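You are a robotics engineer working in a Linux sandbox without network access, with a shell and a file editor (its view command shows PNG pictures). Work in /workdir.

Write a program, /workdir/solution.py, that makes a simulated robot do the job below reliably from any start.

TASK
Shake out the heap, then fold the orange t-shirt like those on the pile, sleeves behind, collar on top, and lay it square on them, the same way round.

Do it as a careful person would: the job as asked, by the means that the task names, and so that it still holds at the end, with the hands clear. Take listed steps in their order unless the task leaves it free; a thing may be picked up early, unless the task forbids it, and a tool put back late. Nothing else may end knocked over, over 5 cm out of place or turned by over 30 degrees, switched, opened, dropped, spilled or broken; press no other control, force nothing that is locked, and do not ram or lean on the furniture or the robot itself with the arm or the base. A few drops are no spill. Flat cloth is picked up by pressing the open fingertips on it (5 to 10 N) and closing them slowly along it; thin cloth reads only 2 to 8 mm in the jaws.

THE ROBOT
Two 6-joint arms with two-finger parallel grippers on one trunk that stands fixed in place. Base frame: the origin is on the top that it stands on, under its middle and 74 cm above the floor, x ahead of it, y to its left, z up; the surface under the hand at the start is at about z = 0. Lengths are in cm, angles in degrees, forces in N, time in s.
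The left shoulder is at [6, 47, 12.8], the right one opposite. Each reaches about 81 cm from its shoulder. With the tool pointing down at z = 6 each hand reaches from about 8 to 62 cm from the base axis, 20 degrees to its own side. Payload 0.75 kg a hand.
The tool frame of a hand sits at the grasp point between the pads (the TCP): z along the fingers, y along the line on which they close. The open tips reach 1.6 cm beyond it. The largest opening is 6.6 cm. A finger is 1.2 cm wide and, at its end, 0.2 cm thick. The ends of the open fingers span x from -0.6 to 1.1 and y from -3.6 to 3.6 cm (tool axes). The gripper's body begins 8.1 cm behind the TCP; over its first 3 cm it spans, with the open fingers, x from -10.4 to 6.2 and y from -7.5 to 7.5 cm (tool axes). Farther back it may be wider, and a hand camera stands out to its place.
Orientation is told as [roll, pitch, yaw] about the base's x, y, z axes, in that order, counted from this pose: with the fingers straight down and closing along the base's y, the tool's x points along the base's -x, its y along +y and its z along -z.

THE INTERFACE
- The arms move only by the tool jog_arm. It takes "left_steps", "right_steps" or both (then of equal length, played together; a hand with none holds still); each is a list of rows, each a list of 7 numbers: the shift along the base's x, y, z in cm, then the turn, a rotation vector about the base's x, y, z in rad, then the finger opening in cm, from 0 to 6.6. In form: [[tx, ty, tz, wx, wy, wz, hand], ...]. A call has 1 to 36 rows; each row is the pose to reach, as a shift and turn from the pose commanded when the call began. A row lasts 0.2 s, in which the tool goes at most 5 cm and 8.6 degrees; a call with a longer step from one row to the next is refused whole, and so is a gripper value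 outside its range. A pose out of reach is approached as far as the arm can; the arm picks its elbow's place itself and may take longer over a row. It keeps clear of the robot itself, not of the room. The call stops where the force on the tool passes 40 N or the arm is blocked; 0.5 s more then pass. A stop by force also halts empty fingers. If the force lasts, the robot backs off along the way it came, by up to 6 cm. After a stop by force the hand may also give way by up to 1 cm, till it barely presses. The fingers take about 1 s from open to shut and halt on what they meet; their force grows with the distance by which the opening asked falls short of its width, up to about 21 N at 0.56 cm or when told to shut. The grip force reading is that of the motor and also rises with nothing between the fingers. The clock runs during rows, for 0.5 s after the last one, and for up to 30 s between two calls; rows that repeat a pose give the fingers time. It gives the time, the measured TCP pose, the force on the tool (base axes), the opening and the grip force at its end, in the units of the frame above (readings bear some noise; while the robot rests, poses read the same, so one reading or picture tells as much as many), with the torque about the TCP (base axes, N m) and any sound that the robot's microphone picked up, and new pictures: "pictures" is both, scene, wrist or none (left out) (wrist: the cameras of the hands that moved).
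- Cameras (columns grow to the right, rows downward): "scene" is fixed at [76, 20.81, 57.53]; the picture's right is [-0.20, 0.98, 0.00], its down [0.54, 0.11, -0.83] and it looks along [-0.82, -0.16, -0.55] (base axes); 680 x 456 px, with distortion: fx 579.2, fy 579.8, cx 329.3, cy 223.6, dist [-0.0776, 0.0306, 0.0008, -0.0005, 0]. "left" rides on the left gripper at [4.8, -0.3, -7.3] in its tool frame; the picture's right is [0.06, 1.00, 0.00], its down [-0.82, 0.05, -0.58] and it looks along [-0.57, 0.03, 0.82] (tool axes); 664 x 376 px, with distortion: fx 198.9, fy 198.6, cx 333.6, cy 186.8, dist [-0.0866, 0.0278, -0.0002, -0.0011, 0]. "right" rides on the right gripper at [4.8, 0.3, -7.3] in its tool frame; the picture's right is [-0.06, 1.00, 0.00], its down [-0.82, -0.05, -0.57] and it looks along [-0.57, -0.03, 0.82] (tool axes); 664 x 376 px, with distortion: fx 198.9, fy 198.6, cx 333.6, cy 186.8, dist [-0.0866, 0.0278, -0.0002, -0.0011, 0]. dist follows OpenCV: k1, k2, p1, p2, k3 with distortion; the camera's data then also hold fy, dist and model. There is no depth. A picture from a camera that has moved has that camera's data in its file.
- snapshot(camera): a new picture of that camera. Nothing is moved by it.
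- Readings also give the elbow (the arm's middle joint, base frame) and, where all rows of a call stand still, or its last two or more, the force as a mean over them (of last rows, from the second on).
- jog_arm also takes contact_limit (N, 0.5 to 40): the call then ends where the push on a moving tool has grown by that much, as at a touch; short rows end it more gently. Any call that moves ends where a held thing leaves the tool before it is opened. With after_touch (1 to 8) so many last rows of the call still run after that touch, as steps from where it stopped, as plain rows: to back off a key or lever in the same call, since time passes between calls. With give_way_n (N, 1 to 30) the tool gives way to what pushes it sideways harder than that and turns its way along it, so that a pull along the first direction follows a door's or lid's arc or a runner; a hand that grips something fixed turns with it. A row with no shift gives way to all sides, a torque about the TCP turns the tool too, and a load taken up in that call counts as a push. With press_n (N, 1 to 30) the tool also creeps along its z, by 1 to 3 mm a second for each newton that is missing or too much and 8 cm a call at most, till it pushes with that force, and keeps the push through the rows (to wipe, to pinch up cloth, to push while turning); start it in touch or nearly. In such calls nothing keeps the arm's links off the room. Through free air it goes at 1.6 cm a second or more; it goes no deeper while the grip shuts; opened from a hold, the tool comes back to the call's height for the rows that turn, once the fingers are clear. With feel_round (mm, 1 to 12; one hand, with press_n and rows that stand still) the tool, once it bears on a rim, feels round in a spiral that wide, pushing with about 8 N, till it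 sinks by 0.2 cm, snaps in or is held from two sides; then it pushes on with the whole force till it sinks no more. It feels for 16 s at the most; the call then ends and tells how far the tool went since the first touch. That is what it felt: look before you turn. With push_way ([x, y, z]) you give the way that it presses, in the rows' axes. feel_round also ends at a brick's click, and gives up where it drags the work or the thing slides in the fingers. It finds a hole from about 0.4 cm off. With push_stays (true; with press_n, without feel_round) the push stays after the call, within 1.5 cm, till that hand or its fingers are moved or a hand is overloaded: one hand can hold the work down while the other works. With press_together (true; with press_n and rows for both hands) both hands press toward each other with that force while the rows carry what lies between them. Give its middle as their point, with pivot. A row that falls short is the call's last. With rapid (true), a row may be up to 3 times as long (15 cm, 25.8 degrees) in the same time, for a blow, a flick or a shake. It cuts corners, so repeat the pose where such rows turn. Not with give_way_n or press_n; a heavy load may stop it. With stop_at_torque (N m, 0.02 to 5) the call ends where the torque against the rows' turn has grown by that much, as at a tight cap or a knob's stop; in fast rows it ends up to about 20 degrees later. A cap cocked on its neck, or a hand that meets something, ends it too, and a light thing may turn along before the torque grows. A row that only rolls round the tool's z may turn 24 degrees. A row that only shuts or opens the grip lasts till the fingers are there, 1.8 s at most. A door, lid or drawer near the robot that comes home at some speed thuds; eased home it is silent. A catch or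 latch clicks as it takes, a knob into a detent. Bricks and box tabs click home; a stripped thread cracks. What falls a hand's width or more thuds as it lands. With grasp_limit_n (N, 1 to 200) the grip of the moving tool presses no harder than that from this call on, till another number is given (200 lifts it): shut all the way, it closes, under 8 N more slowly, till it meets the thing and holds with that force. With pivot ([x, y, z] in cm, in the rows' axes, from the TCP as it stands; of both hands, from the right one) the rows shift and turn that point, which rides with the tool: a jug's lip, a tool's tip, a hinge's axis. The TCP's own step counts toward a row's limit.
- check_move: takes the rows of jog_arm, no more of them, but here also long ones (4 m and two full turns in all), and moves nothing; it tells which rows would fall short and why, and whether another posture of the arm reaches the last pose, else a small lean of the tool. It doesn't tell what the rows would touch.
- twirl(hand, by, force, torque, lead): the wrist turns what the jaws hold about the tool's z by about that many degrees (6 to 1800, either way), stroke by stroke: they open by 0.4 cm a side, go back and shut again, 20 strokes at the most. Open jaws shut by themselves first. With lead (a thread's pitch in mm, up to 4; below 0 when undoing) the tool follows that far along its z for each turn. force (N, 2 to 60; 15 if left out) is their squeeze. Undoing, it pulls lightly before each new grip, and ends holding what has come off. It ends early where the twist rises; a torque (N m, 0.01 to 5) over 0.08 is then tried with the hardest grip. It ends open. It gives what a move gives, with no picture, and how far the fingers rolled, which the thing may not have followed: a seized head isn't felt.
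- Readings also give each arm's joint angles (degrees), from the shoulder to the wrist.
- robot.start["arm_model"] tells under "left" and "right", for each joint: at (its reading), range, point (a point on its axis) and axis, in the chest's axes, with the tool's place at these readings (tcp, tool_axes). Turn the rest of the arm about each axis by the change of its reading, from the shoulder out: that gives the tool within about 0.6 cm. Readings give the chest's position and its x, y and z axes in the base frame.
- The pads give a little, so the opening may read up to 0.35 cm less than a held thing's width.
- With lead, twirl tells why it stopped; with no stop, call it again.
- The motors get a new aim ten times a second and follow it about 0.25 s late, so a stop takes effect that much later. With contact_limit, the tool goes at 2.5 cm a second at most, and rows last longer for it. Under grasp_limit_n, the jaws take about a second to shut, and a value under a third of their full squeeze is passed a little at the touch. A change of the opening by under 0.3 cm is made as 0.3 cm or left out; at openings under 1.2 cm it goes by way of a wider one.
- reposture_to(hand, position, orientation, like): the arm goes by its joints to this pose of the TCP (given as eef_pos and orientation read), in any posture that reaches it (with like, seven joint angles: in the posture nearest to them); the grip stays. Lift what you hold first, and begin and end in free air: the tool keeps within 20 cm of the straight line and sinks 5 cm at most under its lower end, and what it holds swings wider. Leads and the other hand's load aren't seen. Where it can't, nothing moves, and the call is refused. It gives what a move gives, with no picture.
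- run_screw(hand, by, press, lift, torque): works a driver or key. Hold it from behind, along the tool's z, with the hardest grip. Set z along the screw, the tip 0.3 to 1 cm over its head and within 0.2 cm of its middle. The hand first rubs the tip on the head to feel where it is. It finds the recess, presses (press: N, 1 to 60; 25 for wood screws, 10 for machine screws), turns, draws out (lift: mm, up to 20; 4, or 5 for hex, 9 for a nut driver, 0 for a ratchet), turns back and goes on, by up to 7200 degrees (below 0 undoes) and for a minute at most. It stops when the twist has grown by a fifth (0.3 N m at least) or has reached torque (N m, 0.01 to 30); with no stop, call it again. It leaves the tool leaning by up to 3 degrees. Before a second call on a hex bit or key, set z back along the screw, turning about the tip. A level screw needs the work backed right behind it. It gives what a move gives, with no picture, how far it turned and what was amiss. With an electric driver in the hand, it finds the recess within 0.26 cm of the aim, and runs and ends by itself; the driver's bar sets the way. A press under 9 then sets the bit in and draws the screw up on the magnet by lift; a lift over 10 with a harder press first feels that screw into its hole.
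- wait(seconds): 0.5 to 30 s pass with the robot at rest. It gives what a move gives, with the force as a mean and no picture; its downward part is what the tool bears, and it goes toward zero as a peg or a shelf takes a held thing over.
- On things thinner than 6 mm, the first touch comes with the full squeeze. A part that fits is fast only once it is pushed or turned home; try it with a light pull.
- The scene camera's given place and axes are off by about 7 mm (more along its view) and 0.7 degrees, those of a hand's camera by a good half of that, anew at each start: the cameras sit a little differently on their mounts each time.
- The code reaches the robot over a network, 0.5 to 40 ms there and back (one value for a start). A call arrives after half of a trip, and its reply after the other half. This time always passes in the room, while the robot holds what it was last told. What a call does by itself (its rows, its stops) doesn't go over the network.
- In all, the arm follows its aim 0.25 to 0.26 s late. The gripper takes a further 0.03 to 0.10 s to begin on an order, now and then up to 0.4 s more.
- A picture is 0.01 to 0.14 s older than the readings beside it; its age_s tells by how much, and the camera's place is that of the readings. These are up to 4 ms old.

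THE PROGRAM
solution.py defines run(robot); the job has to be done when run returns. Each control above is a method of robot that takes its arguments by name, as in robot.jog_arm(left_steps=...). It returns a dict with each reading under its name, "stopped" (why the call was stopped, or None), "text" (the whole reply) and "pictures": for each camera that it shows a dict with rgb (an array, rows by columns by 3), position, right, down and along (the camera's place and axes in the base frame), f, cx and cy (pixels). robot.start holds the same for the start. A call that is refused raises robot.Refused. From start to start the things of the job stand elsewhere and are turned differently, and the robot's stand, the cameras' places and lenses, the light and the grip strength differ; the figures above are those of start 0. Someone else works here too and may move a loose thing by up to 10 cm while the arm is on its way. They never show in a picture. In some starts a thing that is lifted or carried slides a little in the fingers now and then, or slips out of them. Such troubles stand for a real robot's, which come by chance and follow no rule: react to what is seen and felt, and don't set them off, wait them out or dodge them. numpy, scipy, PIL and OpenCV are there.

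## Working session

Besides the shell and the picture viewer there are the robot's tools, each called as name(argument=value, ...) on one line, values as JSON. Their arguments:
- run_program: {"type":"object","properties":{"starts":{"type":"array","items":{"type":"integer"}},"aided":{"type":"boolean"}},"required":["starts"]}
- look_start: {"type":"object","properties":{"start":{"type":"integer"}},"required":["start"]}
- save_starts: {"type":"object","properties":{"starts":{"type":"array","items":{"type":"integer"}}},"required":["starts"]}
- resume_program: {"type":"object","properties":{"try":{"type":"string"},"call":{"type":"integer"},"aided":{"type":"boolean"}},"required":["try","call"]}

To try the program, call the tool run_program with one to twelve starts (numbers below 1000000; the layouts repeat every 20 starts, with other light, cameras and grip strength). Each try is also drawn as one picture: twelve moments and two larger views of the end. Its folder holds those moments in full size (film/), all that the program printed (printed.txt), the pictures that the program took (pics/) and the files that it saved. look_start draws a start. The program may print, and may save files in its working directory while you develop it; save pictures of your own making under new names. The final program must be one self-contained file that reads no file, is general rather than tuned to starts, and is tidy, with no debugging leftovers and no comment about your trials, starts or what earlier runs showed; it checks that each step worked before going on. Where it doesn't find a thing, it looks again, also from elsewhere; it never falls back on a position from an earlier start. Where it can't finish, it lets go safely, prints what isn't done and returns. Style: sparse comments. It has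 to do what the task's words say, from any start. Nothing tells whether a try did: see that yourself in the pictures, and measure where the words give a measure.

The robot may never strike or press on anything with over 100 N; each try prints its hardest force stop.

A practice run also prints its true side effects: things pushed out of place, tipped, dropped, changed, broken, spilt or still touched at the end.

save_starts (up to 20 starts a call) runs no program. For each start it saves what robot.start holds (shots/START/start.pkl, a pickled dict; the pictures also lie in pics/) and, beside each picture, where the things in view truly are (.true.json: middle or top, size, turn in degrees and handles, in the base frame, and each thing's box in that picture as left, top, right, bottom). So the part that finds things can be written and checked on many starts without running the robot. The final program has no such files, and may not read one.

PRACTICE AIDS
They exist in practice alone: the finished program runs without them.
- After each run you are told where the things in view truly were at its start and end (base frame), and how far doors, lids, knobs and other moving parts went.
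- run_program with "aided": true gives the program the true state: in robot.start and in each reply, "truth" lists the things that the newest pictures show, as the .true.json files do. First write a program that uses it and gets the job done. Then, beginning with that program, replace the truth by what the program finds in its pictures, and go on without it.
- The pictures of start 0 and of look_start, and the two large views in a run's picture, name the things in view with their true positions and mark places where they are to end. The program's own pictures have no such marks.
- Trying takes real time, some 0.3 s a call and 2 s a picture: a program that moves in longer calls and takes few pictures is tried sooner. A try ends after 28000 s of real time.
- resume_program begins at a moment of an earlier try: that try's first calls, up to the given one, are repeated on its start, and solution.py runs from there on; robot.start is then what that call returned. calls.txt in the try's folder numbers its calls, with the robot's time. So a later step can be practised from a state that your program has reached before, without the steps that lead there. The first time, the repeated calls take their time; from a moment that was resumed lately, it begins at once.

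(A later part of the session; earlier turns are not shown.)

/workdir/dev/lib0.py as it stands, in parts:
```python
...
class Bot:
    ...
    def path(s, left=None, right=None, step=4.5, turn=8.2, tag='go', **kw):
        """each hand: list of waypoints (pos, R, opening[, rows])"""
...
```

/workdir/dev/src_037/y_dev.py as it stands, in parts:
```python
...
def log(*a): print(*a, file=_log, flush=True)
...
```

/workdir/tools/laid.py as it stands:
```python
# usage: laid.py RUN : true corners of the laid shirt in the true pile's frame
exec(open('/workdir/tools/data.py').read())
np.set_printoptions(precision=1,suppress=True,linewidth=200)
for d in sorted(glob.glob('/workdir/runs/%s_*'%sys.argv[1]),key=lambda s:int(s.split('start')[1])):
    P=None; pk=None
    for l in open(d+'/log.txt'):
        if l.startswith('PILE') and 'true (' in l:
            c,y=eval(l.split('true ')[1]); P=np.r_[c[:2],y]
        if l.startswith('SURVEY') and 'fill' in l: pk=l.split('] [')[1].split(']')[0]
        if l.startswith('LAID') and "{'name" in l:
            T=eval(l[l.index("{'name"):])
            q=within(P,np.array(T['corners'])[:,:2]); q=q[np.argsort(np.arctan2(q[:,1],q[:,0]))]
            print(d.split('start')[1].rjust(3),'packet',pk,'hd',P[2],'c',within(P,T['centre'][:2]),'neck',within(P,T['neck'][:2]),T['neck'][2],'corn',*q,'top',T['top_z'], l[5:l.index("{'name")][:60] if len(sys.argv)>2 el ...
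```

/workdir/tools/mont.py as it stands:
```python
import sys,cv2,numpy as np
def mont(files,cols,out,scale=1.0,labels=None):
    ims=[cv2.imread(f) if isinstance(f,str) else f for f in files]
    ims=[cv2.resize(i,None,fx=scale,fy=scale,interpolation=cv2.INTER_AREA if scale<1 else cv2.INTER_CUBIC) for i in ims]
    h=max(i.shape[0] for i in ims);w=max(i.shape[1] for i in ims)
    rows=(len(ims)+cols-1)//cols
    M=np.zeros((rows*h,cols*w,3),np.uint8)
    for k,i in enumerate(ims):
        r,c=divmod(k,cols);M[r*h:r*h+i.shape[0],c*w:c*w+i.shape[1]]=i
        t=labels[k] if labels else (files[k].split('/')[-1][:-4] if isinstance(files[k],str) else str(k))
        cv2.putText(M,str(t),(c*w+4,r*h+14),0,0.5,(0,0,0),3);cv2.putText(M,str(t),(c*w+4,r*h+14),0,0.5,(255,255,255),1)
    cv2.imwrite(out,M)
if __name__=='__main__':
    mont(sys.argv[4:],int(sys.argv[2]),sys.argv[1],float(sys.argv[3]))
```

run_program(starts=[5,10,11,14,15,17,18,19,23,24,33,36], aided=true)

```text
start 5: the program ran to its end; ended at 623 s after 244 calls; force stops 0; side effects: club pile was pushed out of place; picture: runs/037_start5/film.png
truly, at the start (base frame, cm): orange t-shirt middle [29.2, 5.8, 3.2], its own corners (two of the hem, then the upper outer ends) [[28.3, 2.5, 0.1], [27.0, 8.3, 0.2], [27.1, 17.8, 0.1], [34.4, 1.2, 0.1]], the middle of its top edge [28.2, 7.5, 5.5], 19% lying open; folded orange t-shirt middle [32.6, 45.7, 3.1], turned -79.0 degrees; folded orange t-shirt middle [32.8, 45.5, 1.0], turned -81.0 degrees; nozzle cap middle [30.2, -28.8, 1.0], turned -90.0 degrees; trailer nozzle middle [35.0, -28.8, 1.7], turned -90.0 degrees; trailer lid middle [40.8, -28.8, 1.3], turned -90.0 degrees; slip trailer bottle middle [48.5, -28.8, 4.2], turned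 -90.0 degrees; shirt basket middle [61.8, 43.5, 3.0], turned -91.0 degrees
truly, at the end (base frame, cm): orange t-shirt middle [27.5, 0.3, 1.3], its own corners (two of the hem, then the upper outer ends) [[23.4, -19.5, 0.2], [31.1, -14.8, 0.2], [15.9, 9.9, 1.1], [48.9, 2.8, 0.9]], the middle of its top edge [26.4, 15.7, 2.2], 47% lying open; folded orange t-shirt middle [31.1, 24.1, 3.1], turned -109.0 degrees; folded orange t-shirt middle [31.5, 23.0, 1.0], turned -102.0 degrees; nozzle cap middle [30.2, -28.8, 1.0], turned -90.0 degrees; trailer nozzle middle [35.0, -28.8, 1.7], turned -90.0 degrees; trailer lid middle [40.8, -28.8, 1.3], turned -90.0 degrees; slip trailer bottle middle [48.5, -28.8, 4.2], turned -90.0 degrees; teal tray middle [42.0, -46.5, 2.0], turned 0.0 degrees
Not done: the shirt is not folded and laid square on the pile (the shirt could not be spread out flat).
Not done: the pile is not back in its place (the pile is not in view).

start 10: the program ran to its end; ended at 559 s after 222 calls; force stops 2, the hardest at 44 N; side effects: none; picture: runs/037_start10/film.png
truly, at the start (base frame, cm): orange t-shirt middle [29.2, -4.2, 3.2], its own corners (two of the hem, then the upper outer ends) [[28.3, -7.5, 0.1], [27.0, -1.7, 0.2], [27.1, 7.8, 0.1], [34.4, -8.8, 0.1]], the middle of its top edge [28.2, -2.5, 5.5], 19% lying open; nozzle cap middle [30.2, -38.8, 1.0], turned -90.0 degrees; trailer nozzle middle [35.0, -38.8, 1.7], turned -90.0 degrees; trailer lid middle [40.8, -38.8, 1.3], turned -90.0 degrees; folded orange t-shirt middle [34.6, 35.4, 3.1], turned -83.0 degrees; folded orange t-shirt middle [34.8, 35.0, 1.0], turned -86.0 degrees; slip trailer bottle middle [48.5, -38.8, 4.2], turned -90.0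 degrees
truly, at the end (base frame, cm): orange t-shirt middle [31.2, -7.5, 0.7], its own corners (two of the hem, then the upper outer ends) [[52.4, -20.1, 0.8], [46.0, 11.3, 0.4], [26.0, 13.8, 0.9], [19.7, -32.2, 0.1]], the middle of its top edge [33.8, -10.4, 0.2], 68% lying open; folded orange t-shirt middle [32.7, 35.9, 3.1], turned -81.0 degrees; folded orange t-shirt middle [33.7, 36.4, 1.0], turned -81.0 degrees; nozzle cap middle [30.2, -38.8, 1.0], turned -90.0 degrees; trailer nozzle middle [35.0, -38.8, 1.7], turned -90.0 degrees; purple towel middle [40.4, -55.8, 2.4], its own corners [[32.3, -57.5, 0.7], [42.9, -48.2, 0.8], [54.0, -58.1, 0.7], [34.3, -66.0, 1.0]], 30% lying open; trailer lid middle [40.8, -38.8, 1.3], turned -90.0 degrees; teal tray middle [42.0, -56.5, 2.0], turned 0.0 degrees; slip trailer bottle middle [48.5, -38.8, 4.2], turned -90.0 degrees; shirt basket middle [61.6, 37.3, 3.0], turned -87.0 degrees
Not done: the shirt is not folded and laid square on the pile (the shirt could not be spread out flat).

start 11: the program ran to its end; ended at 360 s after 134 calls; force stops 0; side effects: none; picture: runs/037_start11/film.png
truly, at the start (base frame, cm): orange t-shirt middle [29.2, -4.2, 3.2], its own corners (two of the hem, then the upper outer ends) [[28.3, -7.5, 0.1], [27.0, -1.7, 0.2], [27.1, 7.8, 0.1], [34.4, -8.8, 0.1]], the middle of its top edge [28.2, -2.5, 5.5], 19% lying open; nozzle cap middle [30.2, -38.8, 1.0], turned -90.0 degrees; trailer nozzle middle [35.0, -38.8, 1.7], turned -90.0 degrees; trailer lid middle [40.8, -38.8, 1.3], turned -90.0 degrees; folded orange t-shirt middle [30.9, 35.6, 3.1], turned -85.0 degrees; folded orange t-shirt middle [31.1, 35.0, 1.0], turned -88.0 degrees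; slip trailer bottle middle [48.5, -38.8, 4.2], turned -90.0 degrees
truly, at the end (base frame, cm): orange t-shirt middle [27.2, 35.4, 5.8], its own corners (two of the hem, then the upper outer ends) [[34.1, 43.3, 4.4], [34.9, 29.0, 4.3], [26.7, 36.8, 6.0], [31.3, 41.2, 6.7]], the middle of its top edge [39.2, 35.8, 4.3], 27% lying open; folded orange t-shirt middle [30.4, 34.7, 3.1], turned -83.0 degrees; nozzle cap middle [30.2, -38.8, 1.0], turned -90.0 degrees; trailer nozzle middle [35.0, -38.8, 1.7], turned -90.0 degrees; folded orange t-shirt middle [31.0, 35.1, 1.0], turned -84.0 degrees; trailer lid middle [40.8, -38.8, 1.3], turned -90.0 degrees; slip trailer bottle middle [48.5, -38.8, 4.2], turned -90.0 degrees; purple towel middle [40.4, -55.8, 2.4], its own corners [[32.3, -57.5, 0.7], [42.9, -48.2, 0.8], [54.0, -58.1, 0.7], [34.3, -66.0, 1.0]], 30% lying open; teal tray middle [42.0, -56.5, 2.0], turned 0.0 degrees

start 14: the program ran to its end; ended at 516 s after 183 calls; force stops 0; side effects: none; picture: runs/037_start14/film.png
truly, at the start (base frame, cm): orange t-shirt middle [29.5, -2.0, 3.2], its own corners (two of the hem, then the upper outer ends) [[22.5, -2.2, 0.2], [28.6, -2.1, 0.2], [32.5, -11.6, 0.1], [23.8, 6.0, 0.5]], the middle of its top edge [37.9, -1.8, 0.3], 19% lying open; trailer nozzle middle [35.0, -38.8, 1.7], turned -90.0 degrees; nozzle cap middle [30.2, -38.8, 1.0], turned -90.0 degrees; trailer lid middle [40.8, -38.8, 1.3], turned -90.0 degrees; slip trailer bottle middle [48.5, -38.8, 4.2], turned -90.0 degrees; folded orange t-shirt middle [30.5, 36.8, 3.1], turned -88.0 degrees; folded orange t-shirt middle [30.4, 36.0, 1.0], turned -91.0 degrees; purple towel middle [40.5, -55.8, 2.4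], its own corners [[32.3, -57.4, 0.7], [42.9, -48.2, 0.8], [54.0, -58.1, 0.7], [34.3, -66.0, 1.0]], 30% lying open; teal tray middle [42.0, -56.5, 2.0], turned 0.0 degrees; shirt basket middle [62.5, 35.2, 3.0], turned -98.0 degrees
truly, at the end (base frame, cm): orange t-shirt middle [27.7, 35.3, 5.5], its own corners (two of the hem, then the upper outer ends) [[36.1, 42.0, 4.7], [35.0, 24.5, 4.3], [28.8, 29.8, 4.7], [30.5, 40.0, 5.7]], the middle of its top edge [39.8, 36.2, 4.3], 29% lying open; folded orange t-shirt middle [30.2, 34.0, 3.1], turned -95.0 degrees; nozzle cap middle [30.2, -38.8, 1.0], turned -90.0 degrees; trailer nozzle middle [35.0, -38.8, 1.7], turned -90.0 degrees; folded orange t-shirt middle [30.5, 32.9, 1.0], turned -96.0 degrees; trailer lid middle [40.8, -38.8, 1.3], turned -90.0 degrees; slip trailer bottle middle [48.5, -38.8, 4.2], turned -90.0 degrees; purple towel middle [40.5, -55.8, 2.4], its own corners [[32.3, -57.4, 0.7], [42.9, -48.2, 0.8], [54.0, -58.1, 0.7], [34.3, -66.0, 1.0]], 30% lying open; teal tray middle [42.0, -56.5, 2.0], turned 0.0 degrees

start 15: the program ran to its end; ended at 579 s after 229 calls; force stops 1, the hardest at 52 N; side effects: none; picture: runs/037_start15/film.png
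truly, at the start (base frame, cm): orange t-shirt middle [29.2, -4.2, 3.2], its own corners (two of the hem, then the upper outer ends) [[28.3, -7.5, 0.1], [27.0, -1.7, 0.2], [27.1, 7.8, 0.1], [34.4, -8.8, 0.1]], the middle of its top edge [28.2, -2.5, 5.5], 19% lying open; slip trailer bottle middle [48.5, -38.8, 4.2], turned -90.0 degrees; trailer lid middle [40.8, -38.8, 1.3], turned -90.0 degrees; trailer nozzle middle [35.0, -38.8, 1.7], turned -90.0 degrees; nozzle cap middle [30.2, -38.8, 1.0], turned -90.0 degrees; folded orange t-shirt middle [35.2, 30.2, 3.1], turned -92.0 degrees; folded orange t-shirt middle [35.0, 29.1, 1.0], turned -94.0 degrees; purple towel middle [40.4, -55.8, 2.4], its own corners [[32.3, -57.5, 0.7], [42.9, -48.2, 0.8], [54.0, -58.1, 0.7], [34.3, -66.0, 1.0]], 30% lying open; teal tray middle [42.0, -56.5, 2.0], turned 0.0 degrees
truly, at the end (base frame, cm): orange t-shirt middle [38.5, -5.9, 1.5], its own corners (two of the hem, then the upper outer ends) [[46.6, -9.9, 3.8], [37.1, -16.5, 0.3], [48.3, -12.2, 0.1], [15.7, 6.9, 2.5]], the middle of its top edge [32.6, -9.7, 0.2], 35% lying open; folded orange t-shirt middle [33.2, 31.6, 3.1], turned -96.0 degrees; folded orange t-shirt middle [33.3, 31.0, 1.0], turned -96.0 degrees; nozzle cap middle [30.2, -38.8, 1.0], turned -90.0 degrees; trailer nozzle middle [35.0, -38.8, 1.7], turned -90.0 degrees; trailer lid middle [40.8, -38.8, 1.3], turned -90.0 degrees; purple towel middle [40.4, -55.8, 2.4], its own corners [[32.3, -57.5, 0.7], [42.9, -48.2, 0.8], [54.0, -58.1, 0.7], [34.3, -66.0, 1.0]], 30% lying open; slip trailer bottle middle [48.5, -38.8, 4.2], turned -90.0 degrees; teal tray middle [42.0, -56.5, 2.0], turned 0.0 degrees
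Not done: the shirt is not folded and laid square on the pile (the shirt could not be spread out flat).

start 17: the program ran to its end; ended at 558 s after 202 calls; force stops 0; side effects: none; picture: runs/037_start17/film.png
truly, at the start (base frame, cm): orange t-shirt middle [29.2, -4.2, 3.2], its own corners (two of the hem, then the upper outer ends) [[28.3, -7.5, 0.1], [27.0, -1.7, 0.2], [27.1, 7.8, 0.1], [34.4, -8.8, 0.1]], the middle of its top edge [28.2, -2.5, 5.5], 19% lying open; nozzle cap middle [30.2, -38.8, 1.0], turned -90.0 degrees; folded orange t-shirt middle [31.5, 34.9, 3.1], turned -68.0 degrees; trailer nozzle middle [35.0, -38.8, 1.7], turned -90.0 degrees; folded orange t-shirt middle [31.7, 34.2, 1.0], turned -71.0 degrees; trailer lid middle [40.8, -38.8, 1.3], turned -90.0 degrees; slip trailer bottle middle [48.5, -38.8, 4.2], turned -90.0 degrees
truly, at the end (base frame, cm): orange t-shirt middle [33.2, -8.6, 0.5], its own corners (two of the hem, then the upper outer ends) [[11.5, -22.7, 2.0], [11.5, 6.5, 1.6], [44.5, 14.0, 0.9], [45.4, -23.8, 1.9]], the middle of its top edge [53.0, -10.0, 0.2], 92% lying open; folded orange t-shirt middle [31.8, 35.5, 3.1], turned -73.0 degrees; nozzle cap middle [30.2, -38.8, 1.0], turned -90.0 degrees; folded orange t-shirt middle [31.8, 35.6, 1.0], turned -74.0 degrees; trailer nozzle middle [35.0, -38.8, 1.7], turned -90.0 degrees; trailer lid middle [40.8, -38.8, 1.3], turned -90.0 degrees; purple towel middle [40.4, -55.8, 2.4], its own corners [[32.3, -57.5, 0.7], [42.9, -48.2, 0.8], [54.0, -58.1, 0.7], [34.3, -66.0, 1.0]], 30% lying open; slip trailer bottle middle [48.5, -38.8, 4.2], turned -90.0 degrees; teal tray middle [42.0, -56.5, 2.0], turned 0.0 degrees; shirt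 basket middle [62.8, 35.3, 3.0], turned -87.0 degrees
Not done: the shirt is not folded and laid square on the pile (the shirt could not be spread out flat).

start 18: the program ran to its end; ended at 704 s after 251 calls; force stops 0; side effects: none; picture: runs/037_start18/film.png
truly, at the start (base frame, cm): orange t-shirt middle [28.8, -0.8, 3.2], its own corners (two of the hem, then the upper outer ends) [[29.7, 2.5, 0.1], [31.0, -3.3, 0.2], [30.9, -12.8, 0.1], [23.6, 3.8, 0.1]], the middle of its top edge [29.8, -2.5, 5.5], 19% lying open; folded orange t-shirt middle [34.8, 28.5, 3.1], turned -79.0 degrees; folded orange t-shirt middle [35.0, 28.3, 1.0], turned -81.0 degrees; nozzle cap middle [30.2, -38.8, 1.0], turned -90.0 degrees; trailer nozzle middle [35.0, -38.8, 1.7], turned -90.0 degrees; trailer lid middle [40.8, -38.8, 1.3], turned -90.0 degrees; slip trailer bottle middle [48.5, -38.8, 4.2], turned -90.0 degrees
truly, at the end (base frame, cm): orange t-shirt middle [29.9, 27.7, 5.8], its own corners (two of the hem, then the upper outer ends) [[36.7, 31.3, 4.9], [35.6, 22.4, 5.7], [36.5, 20.5, 4.3], [35.3, 26.8, 6.7]], the middle of its top edge [42.9, 28.4, 4.3], 28% lying open; nozzle cap middle [30.2, -38.8, 1.0], turned -90.0 degrees; folded orange t-shirt middle [33.5, 27.8, 3.1], turned -92.0 degrees; trailer nozzle middle [35.0, -38.8, 1.7], turned -90.0 degrees; folded orange t-shirt middle [33.8, 27.2, 1.0], turned -93.0 degrees; trailer lid middle [40.8, -38.8, 1.3], turned -90.0 degrees; purple towel middle [40.4, -55.8, 2.4], its own corners [[32.3, -57.5, 0.7], [42.9, -48.2, 0.8], [54.0, -58.1, 0.7], [34.3, -66.0, 1.0]], 30% lying open; slip trailer bottle middle [48.5, -38.8, 4.2], turned -90.0 degrees; teal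 tray middle [42.0, -56.5, 2.0], turned 0.0 degrees

start 19: the program ran to its end; ended at 413 s after 157 calls; force stops 0; side effects: none; picture: runs/037_start19/film.png
truly, at the start (base frame, cm): orange t-shirt middle [29.5, -2.0, 3.2], its own corners (two of the hem, then the upper outer ends) [[22.5, -2.2, 0.2], [28.6, -2.1, 0.2], [32.5, -11.6, 0.1], [23.8, 6.0, 0.5]], the middle of its top edge [37.9, -1.8, 0.3], 19% lying open; nozzle cap middle [30.2, -38.8, 1.0], turned -90.0 degrees; trailer nozzle middle [35.0, -38.8, 1.7], turned -90.0 degrees; folded orange t-shirt middle [33.4, 38.6, 3.1], turned -90.0 degrees; trailer lid middle [40.8, -38.8, 1.3], turned -90.0 degrees; folded orange t-shirt middle [33.3, 37.7, 1.0], turned -92.0 degrees; slip trailer bottle middle [48.5, -38.8, 4.2], turned -90.0 degrees; shirt basket middle [63.0, 36.2, 3.0], turned -82.0 degrees
truly, at the end (base frame, cm): orange t-shirt middle [30.3, 38.0, 5.6], its own corners (two of the hem, then the upper outer ends) [[37.4, 43.3, 4.6], [38.6, 28.7, 4.7], [31.9, 37.2, 6.5], [35.4, 38.3, 5.9]], the middle of its top edge [42.2, 38.1, 4.3], 31% lying open; folded orange t-shirt middle [32.2, 37.7, 3.1], turned -92.0 degrees; nozzle cap middle [30.2, -38.8, 1.0], turned -90.0 degrees; folded orange t-shirt middle [32.7, 36.5, 1.0], turned -94.0 degrees; trailer nozzle middle [35.0, -38.8, 1.7], turned -90.0 degrees; trailer lid middle [40.8, -38.8, 1.3], turned -90.0 degrees; slip trailer bottle middle [48.5, -38.8, 4.2], turned -90.0 degrees; purple towel middle [40.5, -55.8, 2.4], its own corners [[32.3, -57.4, 0.7], [42.9, -48.2, 0.8], [54.0, -58.1, 0.7], [34.3, -66.0, 1.0]], 30% lying open; teal tray middle [42.0, -56.5, 2.0], turned 0.0 degrees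; shirt basket middle [63.0, 36.2, 3.0], turned -82.0 degrees

start 23: the program ran to its end; ended at 449 s after 163 calls; force stops 0; side effects: none; picture: runs/037_start23/film.png
truly, at the start (base frame, cm): orange t-shirt middle [28.8, -0.8, 3.2], its own corners (two of the hem, then the upper outer ends) [[29.7, 2.5, 0.1], [31.0, -3.3, 0.2], [30.9, -12.8, 0.1], [23.6, 3.8, 0.1]], the middle of its top edge [29.8, -2.5, 5.5], 19% lying open; folded orange t-shirt middle [32.7, 32.8, 3.1], turned -96.0 degrees; folded orange t-shirt middle [32.5, 31.4, 1.0], turned -99.0 degrees; trailer nozzle middle [35.0, -38.8, 1.7], turned -90.0 degrees; nozzle cap middle [30.2, -38.8, 1.0], turned -90.0 degrees; trailer lid middle [40.8, -38.8, 1.3], turned -90.0 degrees; slip trailer bottle middle [48.5, -38.8, 4.2], turned -90.0 degrees; shirt basket middle [61.6, 35.9, 3.0], turned -87.0 degrees
truly, at the end (base frame, cm): orange t-shirt middle [29.8, 32.2, 5.7], its own corners (two of the hem, then the upper outer ends) [[39.0, 36.5, 5.5], [35.1, 23.9, 4.7], [30.7, 25.2, 5.9], [29.7, 36.7, 6.3]], the middle of its top edge [42.5, 32.1, 4.3], 31% lying open; nozzle cap middle [30.2, -38.8, 1.0], turned -90.0 degrees; folded orange t-shirt middle [32.4, 31.6, 3.1], turned -97.0 degrees; trailer nozzle middle [35.0, -38.8, 1.7], turned -90.0 degrees; folded orange t-shirt middle [32.4, 30.9, 1.0], turned -96.0 degrees; trailer lid middle [40.8, -38.8, 1.3], turned -90.0 degrees; slip trailer bottle middle [48.5, -38.8, 4.2], turned -90.0 degrees; purple towel middle [40.4, -55.8, 2.4], its own corners [[32.3, -57.5, 0.7], [42.9, -48.2, 0.8], [54.0, -58.1, 0.7], [34.3, -66.0, 1.0]], 30% lying open; teal tray middle [42.0, -56.5, 2.0], turned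 0.0 degrees

start 24: the program ran to its end; ended at 556 s after 212 calls; force stops 0; side effects: none; picture: runs/037_start24/film.png
truly, at the start (base frame, cm): orange t-shirt middle [24.2, 0.8, 3.2], its own corners (two of the hem, then the upper outer ends) [[23.3, -2.5, 0.1], [22.0, 3.3, 0.2], [22.1, 12.8, 0.1], [29.4, -3.8, 0.1]], the middle of its top edge [23.2, 2.5, 5.5], 19% lying open; folded orange t-shirt middle [29.6, 30.7, 3.1], turned -87.0 degrees; folded orange t-shirt middle [29.7, 30.0, 1.0], turned -90.0 degrees; nozzle cap middle [25.2, -33.8, 1.0], turned -90.0 degrees; trailer nozzle middle [30.0, -33.8, 1.7], turned -90.0 degrees; trailer lid middle [35.8, -33.8, 1.3], turned -90.0 degrees; slip trailer bottle middle [43.5, -33.8, 4.2], turned -90.0 degrees
truly, at the end (base frame, cm): orange t-shirt middle [33.4, -2.4, 0.5], its own corners (two of the hem, then the upper outer ends) [[11.4, -17.7, 1.1], [10.6, 12.1, 0.6], [42.5, 13.1, 0.1], [43.1, -19.2, 0.1]], the middle of its top edge [53.1, -1.6, 0.2], 92% lying open; folded orange t-shirt middle [29.6, 30.7, 3.1], turned -87.0 degrees; trailer nozzle middle [30.0, -33.8, 1.7], turned -90.0 degrees; nozzle cap middle [25.2, -33.8, 1.0], turned -90.0 degrees; folded orange t-shirt middle [29.7, 30.0, 1.0], turned -90.0 degrees; trailer lid middle [35.8, -33.8, 1.3], turned -90.0 degrees; purple towel middle [35.4, -50.8, 2.4], its own corners [[27.3, -52.5, 0.7], [37.9, -43.2, 0.8], [49.0, -53.1, 0.7], [29.3, -61.0, 1.0]], 30% lying open; slip trailer bottle middle [43.5, -33.8, 4.2], turned -90.0 degrees; teal tray middle [37.0, -51.5, 2.0], turned 0.0 degrees
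Not done: the shirt is not folded and laid square on the pile (the shirt could not be spread out flat).

start 33: the program ran to its end; ended at 571 s after 221 calls; force stops 1, the hardest at 40 N; side effects: none; picture: runs/037_start33/film.png
truly, at the start (base frame, cm): orange t-shirt middle [29.2, 5.8, 3.2], its own corners (two of the hem, then the upper outer ends) [[28.3, 2.5, 0.1], [27.0, 8.3, 0.2], [27.1, 17.8, 0.1], [34.4, 1.2, 0.1]], the middle of its top edge [28.2, 7.5, 5.5], 19% lying open; nozzle cap middle [30.2, -28.8, 1.0], turned -90.0 degrees; trailer nozzle middle [35.0, -28.8, 1.7], turned -90.0 degrees; folded orange t-shirt middle [32.5, 44.8, 3.1], turned -107.0 degrees; trailer lid middle [40.8, -28.8, 1.3], turned -90.0 degrees; folded orange t-shirt middle [32.1, 44.1, 1.0], turned -110.0 degrees; slip trailer bottle middle [48.5, -28.8, 4.2], turned -90.0 degrees
truly, at the end (base frame, cm): orange t-shirt middle [32.1, 1.6, 0.9], its own corners (two of the hem, then the upper outer ends) [[18.7, -20.7, 0.7], [40.2, -1.0, 0.5], [18.1, 20.0, 1.5], [51.8, -10.3, 0.5]], the middle of its top edge [42.0, 14.1, 0.5], 59% lying open; folded orange t-shirt middle [31.8, 44.6, 3.1], turned -102.0 degrees; nozzle cap middle [30.2, -28.8, 1.0], turned -90.0 degrees; trailer nozzle middle [35.0, -28.8, 1.7], turned -90.0 degrees; folded orange t-shirt middle [31.5, 43.8, 1.0], turned -101.0 degrees; purple towel middle [40.4, -45.8, 2.4], its own corners [[32.3, -47.5, 0.7], [42.9, -38.2, 0.8], [54.0, -48.1, 0.7], [34.3, -56.0, 1.0]], 30% lying open; trailer lid middle [40.8, -28.8, 1.3], turned -90.0 degrees; teal tray middle [42.0, -46.5, 2.0], turned 0.0 degrees; slip trailer bottle middle [48.5, -28.8, 4.2], turned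 -90.0 degrees
Not done: the shirt is not folded and laid square on the pile (the shirt could not be spread out flat).

start 36: the program ran to its end; ended at 543 s after 192 calls; force stops 0; side effects: none; picture: runs/037_start36/film.png
truly, at the start (base frame, cm): orange t-shirt middle [29.5, -2.0, 3.2], its own corners (two of the hem, then the upper outer ends) [[22.5, -2.2, 0.2], [28.6, -2.1, 0.2], [32.5, -11.6, 0.1], [23.8, 6.0, 0.5]], the middle of its top edge [37.9, -1.8, 0.3], 19% lying open; folded orange t-shirt middle [31.9, 29.7, 3.1], turned -75.0 degrees; folded orange t-shirt middle [32.2, 29.5, 1.0], turned -78.0 degrees; trailer nozzle middle [35.0, -38.8, 1.7], turned -90.0 degrees; nozzle cap middle [30.2, -38.8, 1.0], turned -90.0 degrees; trailer lid middle [40.8, -38.8, 1.3], turned -90.0 degrees; slip trailer bottle middle [48.5, -38.8, 4.2], turned -90.0 degrees; purple towel middle [40.5, -55.8, 2.4], its own corners [[32.3, -57.4, 0.7], [42.9, -48.2, 0.8], [54.0, -58.1, 0.7], [34.3, -66.0, 1.0]], 30% lying open; teal tray middle [42.0, -56.5, 2.0], turned 0.0 degrees; shirt basket middle [62.7, 35.5, 3.0], turned -81.0 degrees
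truly, at the end (base frame, cm): orange t-shirt middle [28.2, 26.6, 5.7], its own corners (two of the hem, then the upper outer ends) [[36.8, 31.7, 5.4], [33.1, 21.9, 5.4], [25.6, 24.2, 6.0], [34.7, 28.4, 6.1]], the middle of its top edge [40.4, 30.2, 4.5], 29% lying open; folded orange t-shirt middle [30.8, 28.3, 3.1], turned -73.0 degrees; nozzle cap middle [30.2, -38.8, 1.0], turned -90.0 degrees; folded orange t-shirt middle [31.6, 28.0, 1.0], turned -75.0 degrees; trailer nozzle middle [35.0, -38.8, 1.7], turned -90.0 degrees; trailer lid middle [40.8, -38.8, 1.3], turned -90.0 degrees; purple towel middle [40.5, -55.8, 2.4], its own corners [[32.3, -57.4, 0.7], [42.9, -48.2, 0.8], [54.0, -58.1, 0.7], [34.3, -66.0, 1.0]], 30% lying open; slip trailer bottle middle [48.5, -38.8, 4.2], turned -90.0 degrees; teal tray middle [42.0, -56.5, 2.0], turned 0.0 degrees
```

```bash
cd /workdir; cat > tools/steps.sh <<'E'
#!/bin/bash
cd /workdir; for d in $(ls -d runs/$1_* | sort -t t -k3 -n); do echo -n "${d##*start}: "; grep -E '^(STEP|TROUBLE|LAID|WATCH True|FOLD|CRASH)' $d/log.txt | awk '{ if ($1=="STEP") printf "%s ", $3; else if ($1=="TROUBLE") {s=$0; sub(/TROUBLE /,"",s); sub(/the (shirt|pile) /,"",s); printf "<%s> ", substr(s,1,52)} else if ($1=="FOLD") printf "f"; else printf " %s ", $1}'; echo; done
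E
chmod +x tools/steps.sh; tools/steps.sh 037; python3 tools/laid.py 037 v
```

```text
5: tip far sleeves hem ffff LAID <Slip('the jaws catch no cloth')> tip far <Trouble('could not be spread out flat')> <Trouble('is not in view')> <Trouble('is not in view')> <Trouble('is not in view')> 
10: tip far sleeves hem ffff LAID <Slip('the jaws catch no cloth')> <Trouble('a pose is out of reach')> tip far <Trouble('could not be spread out flat')> 
11: tip far sleeves hem ffff LAID 
14: tip far tip far tip far sleeves hem fffff LAID 
15: tip far hem ffff LAID  LAID <Slip('the jaws catch no cloth')> tip far tip <Trouble('could not be spread out flat')> 
17: tip far hem ffff LAID <Slip('the jaws catch no cloth')> tip far sleeves  WATCH hem <Trouble('could not be spread out flat')> 
18: tip far sleeves  WATCH hem ffff<Trouble('is not folded neatly')> tip far far far sleeves hem ffff LAID 
19: tip far far hem fffff LAID 
23: tip far sleeves  WATCH hem hem ffff LAID 
24: tip far sleeves hem fffffffffff<Trouble('the sides do not stay folded')> tip far far hem <Trouble('could not be spread out flat')> 
33: tip far hem ffff LAID  LAID <Slip('the jaws catch no cloth')> tip far <Trouble('could not be spread out flat')> 
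36: tip far far far far sleeves  WATCH hem ffff LAID 
  5 packet 22.4 18.  hd -7.0 c [-2.4 -0.4] neck [10.   2.1] 4.3 corn [-10.  -11.4] [10.1 -8.6] [8.6 9.8] [-12.2   7.5] top 8.2 (array([-0.8, -1.6]), np.float64(2.0), array([30.6, 13.7, -0
 10 packet 23.  19.5 hd -11.0 c [-4.7 -0.1] neck [8.8 0.2] 4.3 corn [-14.7  -6.9] [ 7.3 -7.6] [9.1 8.1] [-11.8   9.2] top 8.3 (array([-3.4,  0. ]), np.float64(3.4), array([ 29.6,  13.2, 
 11 packet 22.7 19.2 hd -9.0 c [-3.1  0.8] neck [8.8 0.1] 4.3 corn [-12.3  -7.7] [ 8.3 -7.9] [7.8 9.9] [-11.2   9.9] top 8.0 (array([-0.8,  0.8]), np.float64(1.0), array([28.6, 13.9, -7
 14 packet 22.  19.9 hd -9.0 c [-2.5  0.9] neck [9.3 3. ] 4.3 corn [-11.9  -8.7] [ 9.5 -6.5] [8.6 9.7] [-11.9   9.1] top 7.9 (array([-0.9,  0.1]), np.float64(1.6), array([28.6, 12.6, -2
 15 packet 24.5 19.4 hd -7.0 c [-2.   0.6] neck [11.6  1. ] 4.3 corn [-12.2  -8.7] [11.4 -6.8] [10.6  9.9] [-12.3   9.1] top 7.4 (array([-0.4, -0.7]), np.float64(2.0), array([31.7, 13.5, -6
 15 packet 24.5 19.4 hd -7.0 c [ 3.2 -5.4] neck [13.9 -7.8] 3.8 corn [-10.9  -5.6] [  9.  -13.7] [16.7 -2.8] [-1.1  1. ] top 9.5 (array([ 3.7, -3.2]), np.float64(3.7), array([34.2, 11.9, -7
 17 packet 23.7 20.1 hd -8.0 c [-3.2 -0. ] neck [9.5 0.8] 4.3 corn [-12.1  -9.7] [ 9.5 -8.1] [ 7.6 10.7] [-13.6   7.5] top 10.1 (array([-2.1,  0.6]), np.float64(2.1), array([30.8, 16.4, -1
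 18 packet 22.6 18.1 hd -8.0 c [-3.5 -0.5] neck [9.4 0.8] 4.3 corn [-11.2  -9.1] [ 8.5 -9.1] [6.4 8.9] [-13.    6.1] top 8.7 (array([-1.4, -0.3]), np.float64(1.4), array([29.7, 11.4, -3
 19 packet 22.  19.4 hd -8.0 c [-1.9 -0.2] neck [10.   0.4] 4.3 corn [-10.8 -10.1] [ 9.3 -9.6] [ 8.6 10.1] [-11.6   8.5] top 7.7 (array([-0.3, -0.1]), np.float64(1.4), array([30.7, 15.9, -6
 23 packet 23.6 17.9 hd -9.0 c [-2.7  0.2] neck [9.9 1.6] 4.3 corn [-11.6  -9.1] [10.5 -7.4] [9.  9.2] [-11.9   9.2] top 8.1 (array([-1.3,  0.2]), np.float64(1.3), array([ 29.6,  14.4, 
 33 packet 22.7 21.1 hd -7.0 c [-1.9 -0.6] neck [11.  1.] 4.3 corn [-10.8 -12.7] [ 9.1 -9.8] [10.5  8.8] [-10.3  10.2] top 7.5 (array([ 0.8, -1.3]), np.float64(2.3), array([30. , 17.1, -7
 33 packet 22.7 21.1 hd -7.0 c [-1.6  2.1] neck [10.1  3.8] 4.3 corn [-11.3  -9.8] [ 7.7 -8.8] [ 8.7 13.1] [-10.4  12.6] top 6.9 (array([-0.5,  3.5]), np.float64(3.7), array([29.9, 19.7, -9
 36 packet 22.4 19.7 hd -13.0 c [-3.1 -1. ] neck [ 9.7 -1. ] 4.4 corn [-12.1 -10.3] [ 8.8 -8.7] [7.8 9.4] [-11.    8.4] top 8.1 (array([-1.1, -1.5]), np.float64(1.5), array([ 30.6,  13.1, 
```

```bash
cd /workdir && python3 tools/folds.py 037 5,10,11,14,15,17,18,19,23,24,33,36 0.75
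```

```text
(no output)
```

View /workdir/v/a.png

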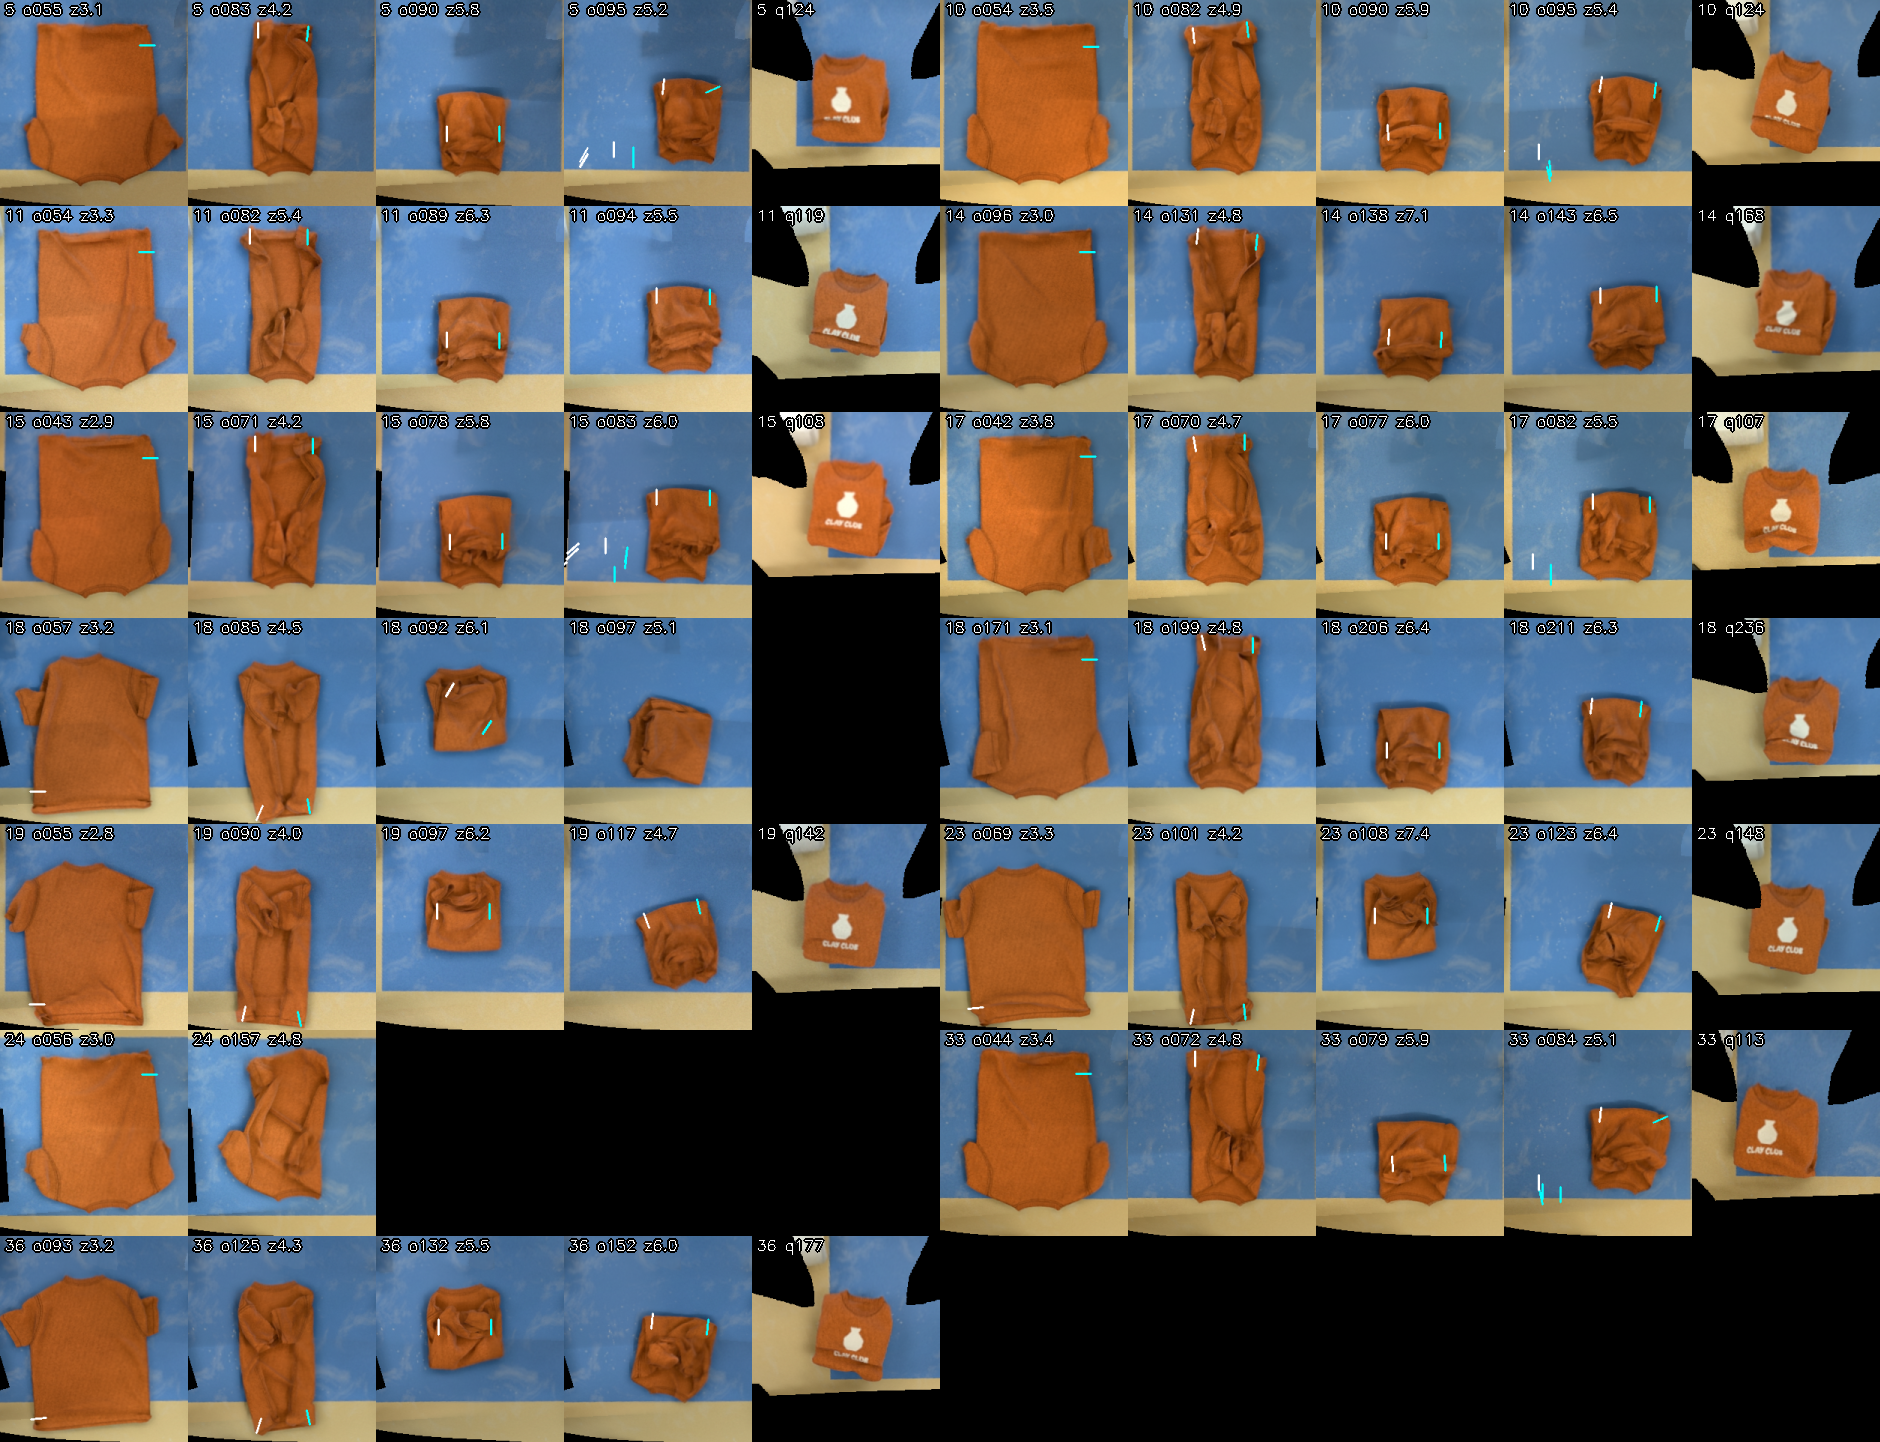

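```bash
cd /workdir && cat > tools/ends.py <<'P'
import sys,cv2,glob
sys.path[:0]=['tools']
from mont import mont
ims=[];n=[]; ks=sys.argv[2].split(',')
for k in ks:
    ims.append(cv2.resize(cv2.imread(f'runs/{sys.argv[1]}_start{k}/e_raw.png')[20:230,230:440][::-1,::-1],None,fx=1.5,fy=1.5,interpolation=cv2.INTER_CUBIC)); n.append(f'{k} raw')
for k in ks:
    ims.append(cv2.resize(cv2.imread(f'runs/{sys.argv[1]}_start{k}/e_side.png')[70:290,180:480][::-1,::-1],None,fx=1.05,fy=1.05)); n.append(f'{k} side')
for k in ks:
    f=sorted(glob.glob(f'runs/{sys.argv[1]}_start{k}/s*_laid.png'))[-1]
    ims.append(cv2.resize(cv2.imread(f)[80:456,150:526],None,fx=.84,fy=.84)); n.append(f'{k} scene')
mont(ims,len(ks),'v/b.png',1,n)
P
python3 tools/ends.py 037 11,14,18,19,23,36; grep -B14 -m1 LAID runs/037_start11/log.txt | cut -c1-200
```

```text
#106 [pinch] t=305.6 r=1532 n=8 l [38.3 -4.6  2.5] [  0 -31 -91] F[-6  6  8] w1.86 | r [ 38.4 -18.1   2.6] [  3 -32  88] F[-2 -3  8] w1.16
#107 [pinch] t=307.0 r=1545 n=2 l [37.9 -4.1  3. ] [ -1 -29 -90] F[ 0  1 -3] w1.19 | r [ 38.  -18.4   4.1] [  4 -30  87] F[ 1  1 -4] w0.82
#108 [lay_on_pile] t=309.7 r=1566 n=11 l [28.9 -4.2 31.5] [  2 -36 -86] F[ 0  3 -4] w0.98 | r [ 29.6 -18.4  30.4] [  2 -35  86] F[ 0  0 -3] w0.82
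#109 [lay_on_pile] t=312.7 r=1587 n=12 l [45.1 18.1 31.6] [  1 -41 -94] F[-8  3 -5] w0.98 | r [42.9  2.6 29.6] [  1 -49  77] F[-6 -7 -4] w0.8
#110 [lay_on_pile] t=313.8 r=1594 n=2 l [45.4 17.8 28.3] [  1 -40 -95] F[2 0 2] w0.98 | r [43.6  2.5 27.6] [  2 -46  76] F[-7 -7 -4] w0.8
#111 [lay_on_pile] t=314.6 r=1599 n=1 l [45.  17.9 25.4] [  0 -39 -94] F[ 9 -3  2] w0.98 | r [42.6  2.8 25.4] [  3 -41  77] F[-6 -6 -4] w0.8
#112 [lay_on_pile] t=315.6 r=1605 n=2 l [43.4 18.2 22.2] [  1 -39 -95] F[ 8 -4  1] w0.98 | r [41.5  3.2 20.1] [  3 -38  76] F[8 9 2] w0.8
#113 [lay_on_pile] t=317.1 r=1617 n=5 l [34.5 19.4 17.9] [  2 -35 -96] F[ 6 -2  0] w0.98 | r [32.3  4.  16.8] [  2 -34  77] F[5 8 0] w0.8
#114 [lay_on_pile] t=318.6 r=1631 n=5 l [25.8 21.2 11.2] [  2 -30 -96] F[ 4 -3  0] w0.98 | r [23.7  5.2 11.3] [  0 -30  77] F[0 2 2] w0.8
#115 [lay_on_pile] t=319.7 r=1646 n=3 l [22.  21.5  7.7] [  2 -30 -96] F[ 4 -4  2] w1.03 | r [20.1  5.9  7.1] [  1 -28  76] F[0 1 2] w0.82
#116 [lay_on_pile] t=320.4 r=1658 n=1 l [21.5 21.6  7.1] [  2 -31 -95] F[ 6 -2 10] w1.12 | r [19.6  6.   6.3] [  4 -27  76] F[ 0 -6  7] w0.86
#117 [let_go] t=323.5 r=1700 n=7 l [20.7 24.4 17.7] [  0 -30 -95] F[ 0 -1 -3] w2.96 | r [18.1  3.7 16. ] [  4 -24  76] F[ 0  2 -3] w2.98
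#118 [misfit] t=326.4 r=1703 n=12 l [20.7 24.4 17.9] [  0 -30 -95] F[ 1 -1 -3] w2.96 | r [ 27.7 -39.6  29.4] [ 1  0 20] F[ 0  0 -3] w2.98
#119 [look] t=329.7 r=1708 n=13 l [22.8 12.8 37.7] [-5 -2  0] F[-4  6 -7] w6.6
LAID (array([-0.8,  0.8]), np.float64(1.0), array([28.6, 13.9, -7.7])) {'name': 'orange t-shirt', 'centre': [27.1, 14.6, 5.8], 'corners': [[39.3, 21.9, 4.1], [20.5, 24.8, 5.7], [16.6, 7.6, 5.1], [37.0
```

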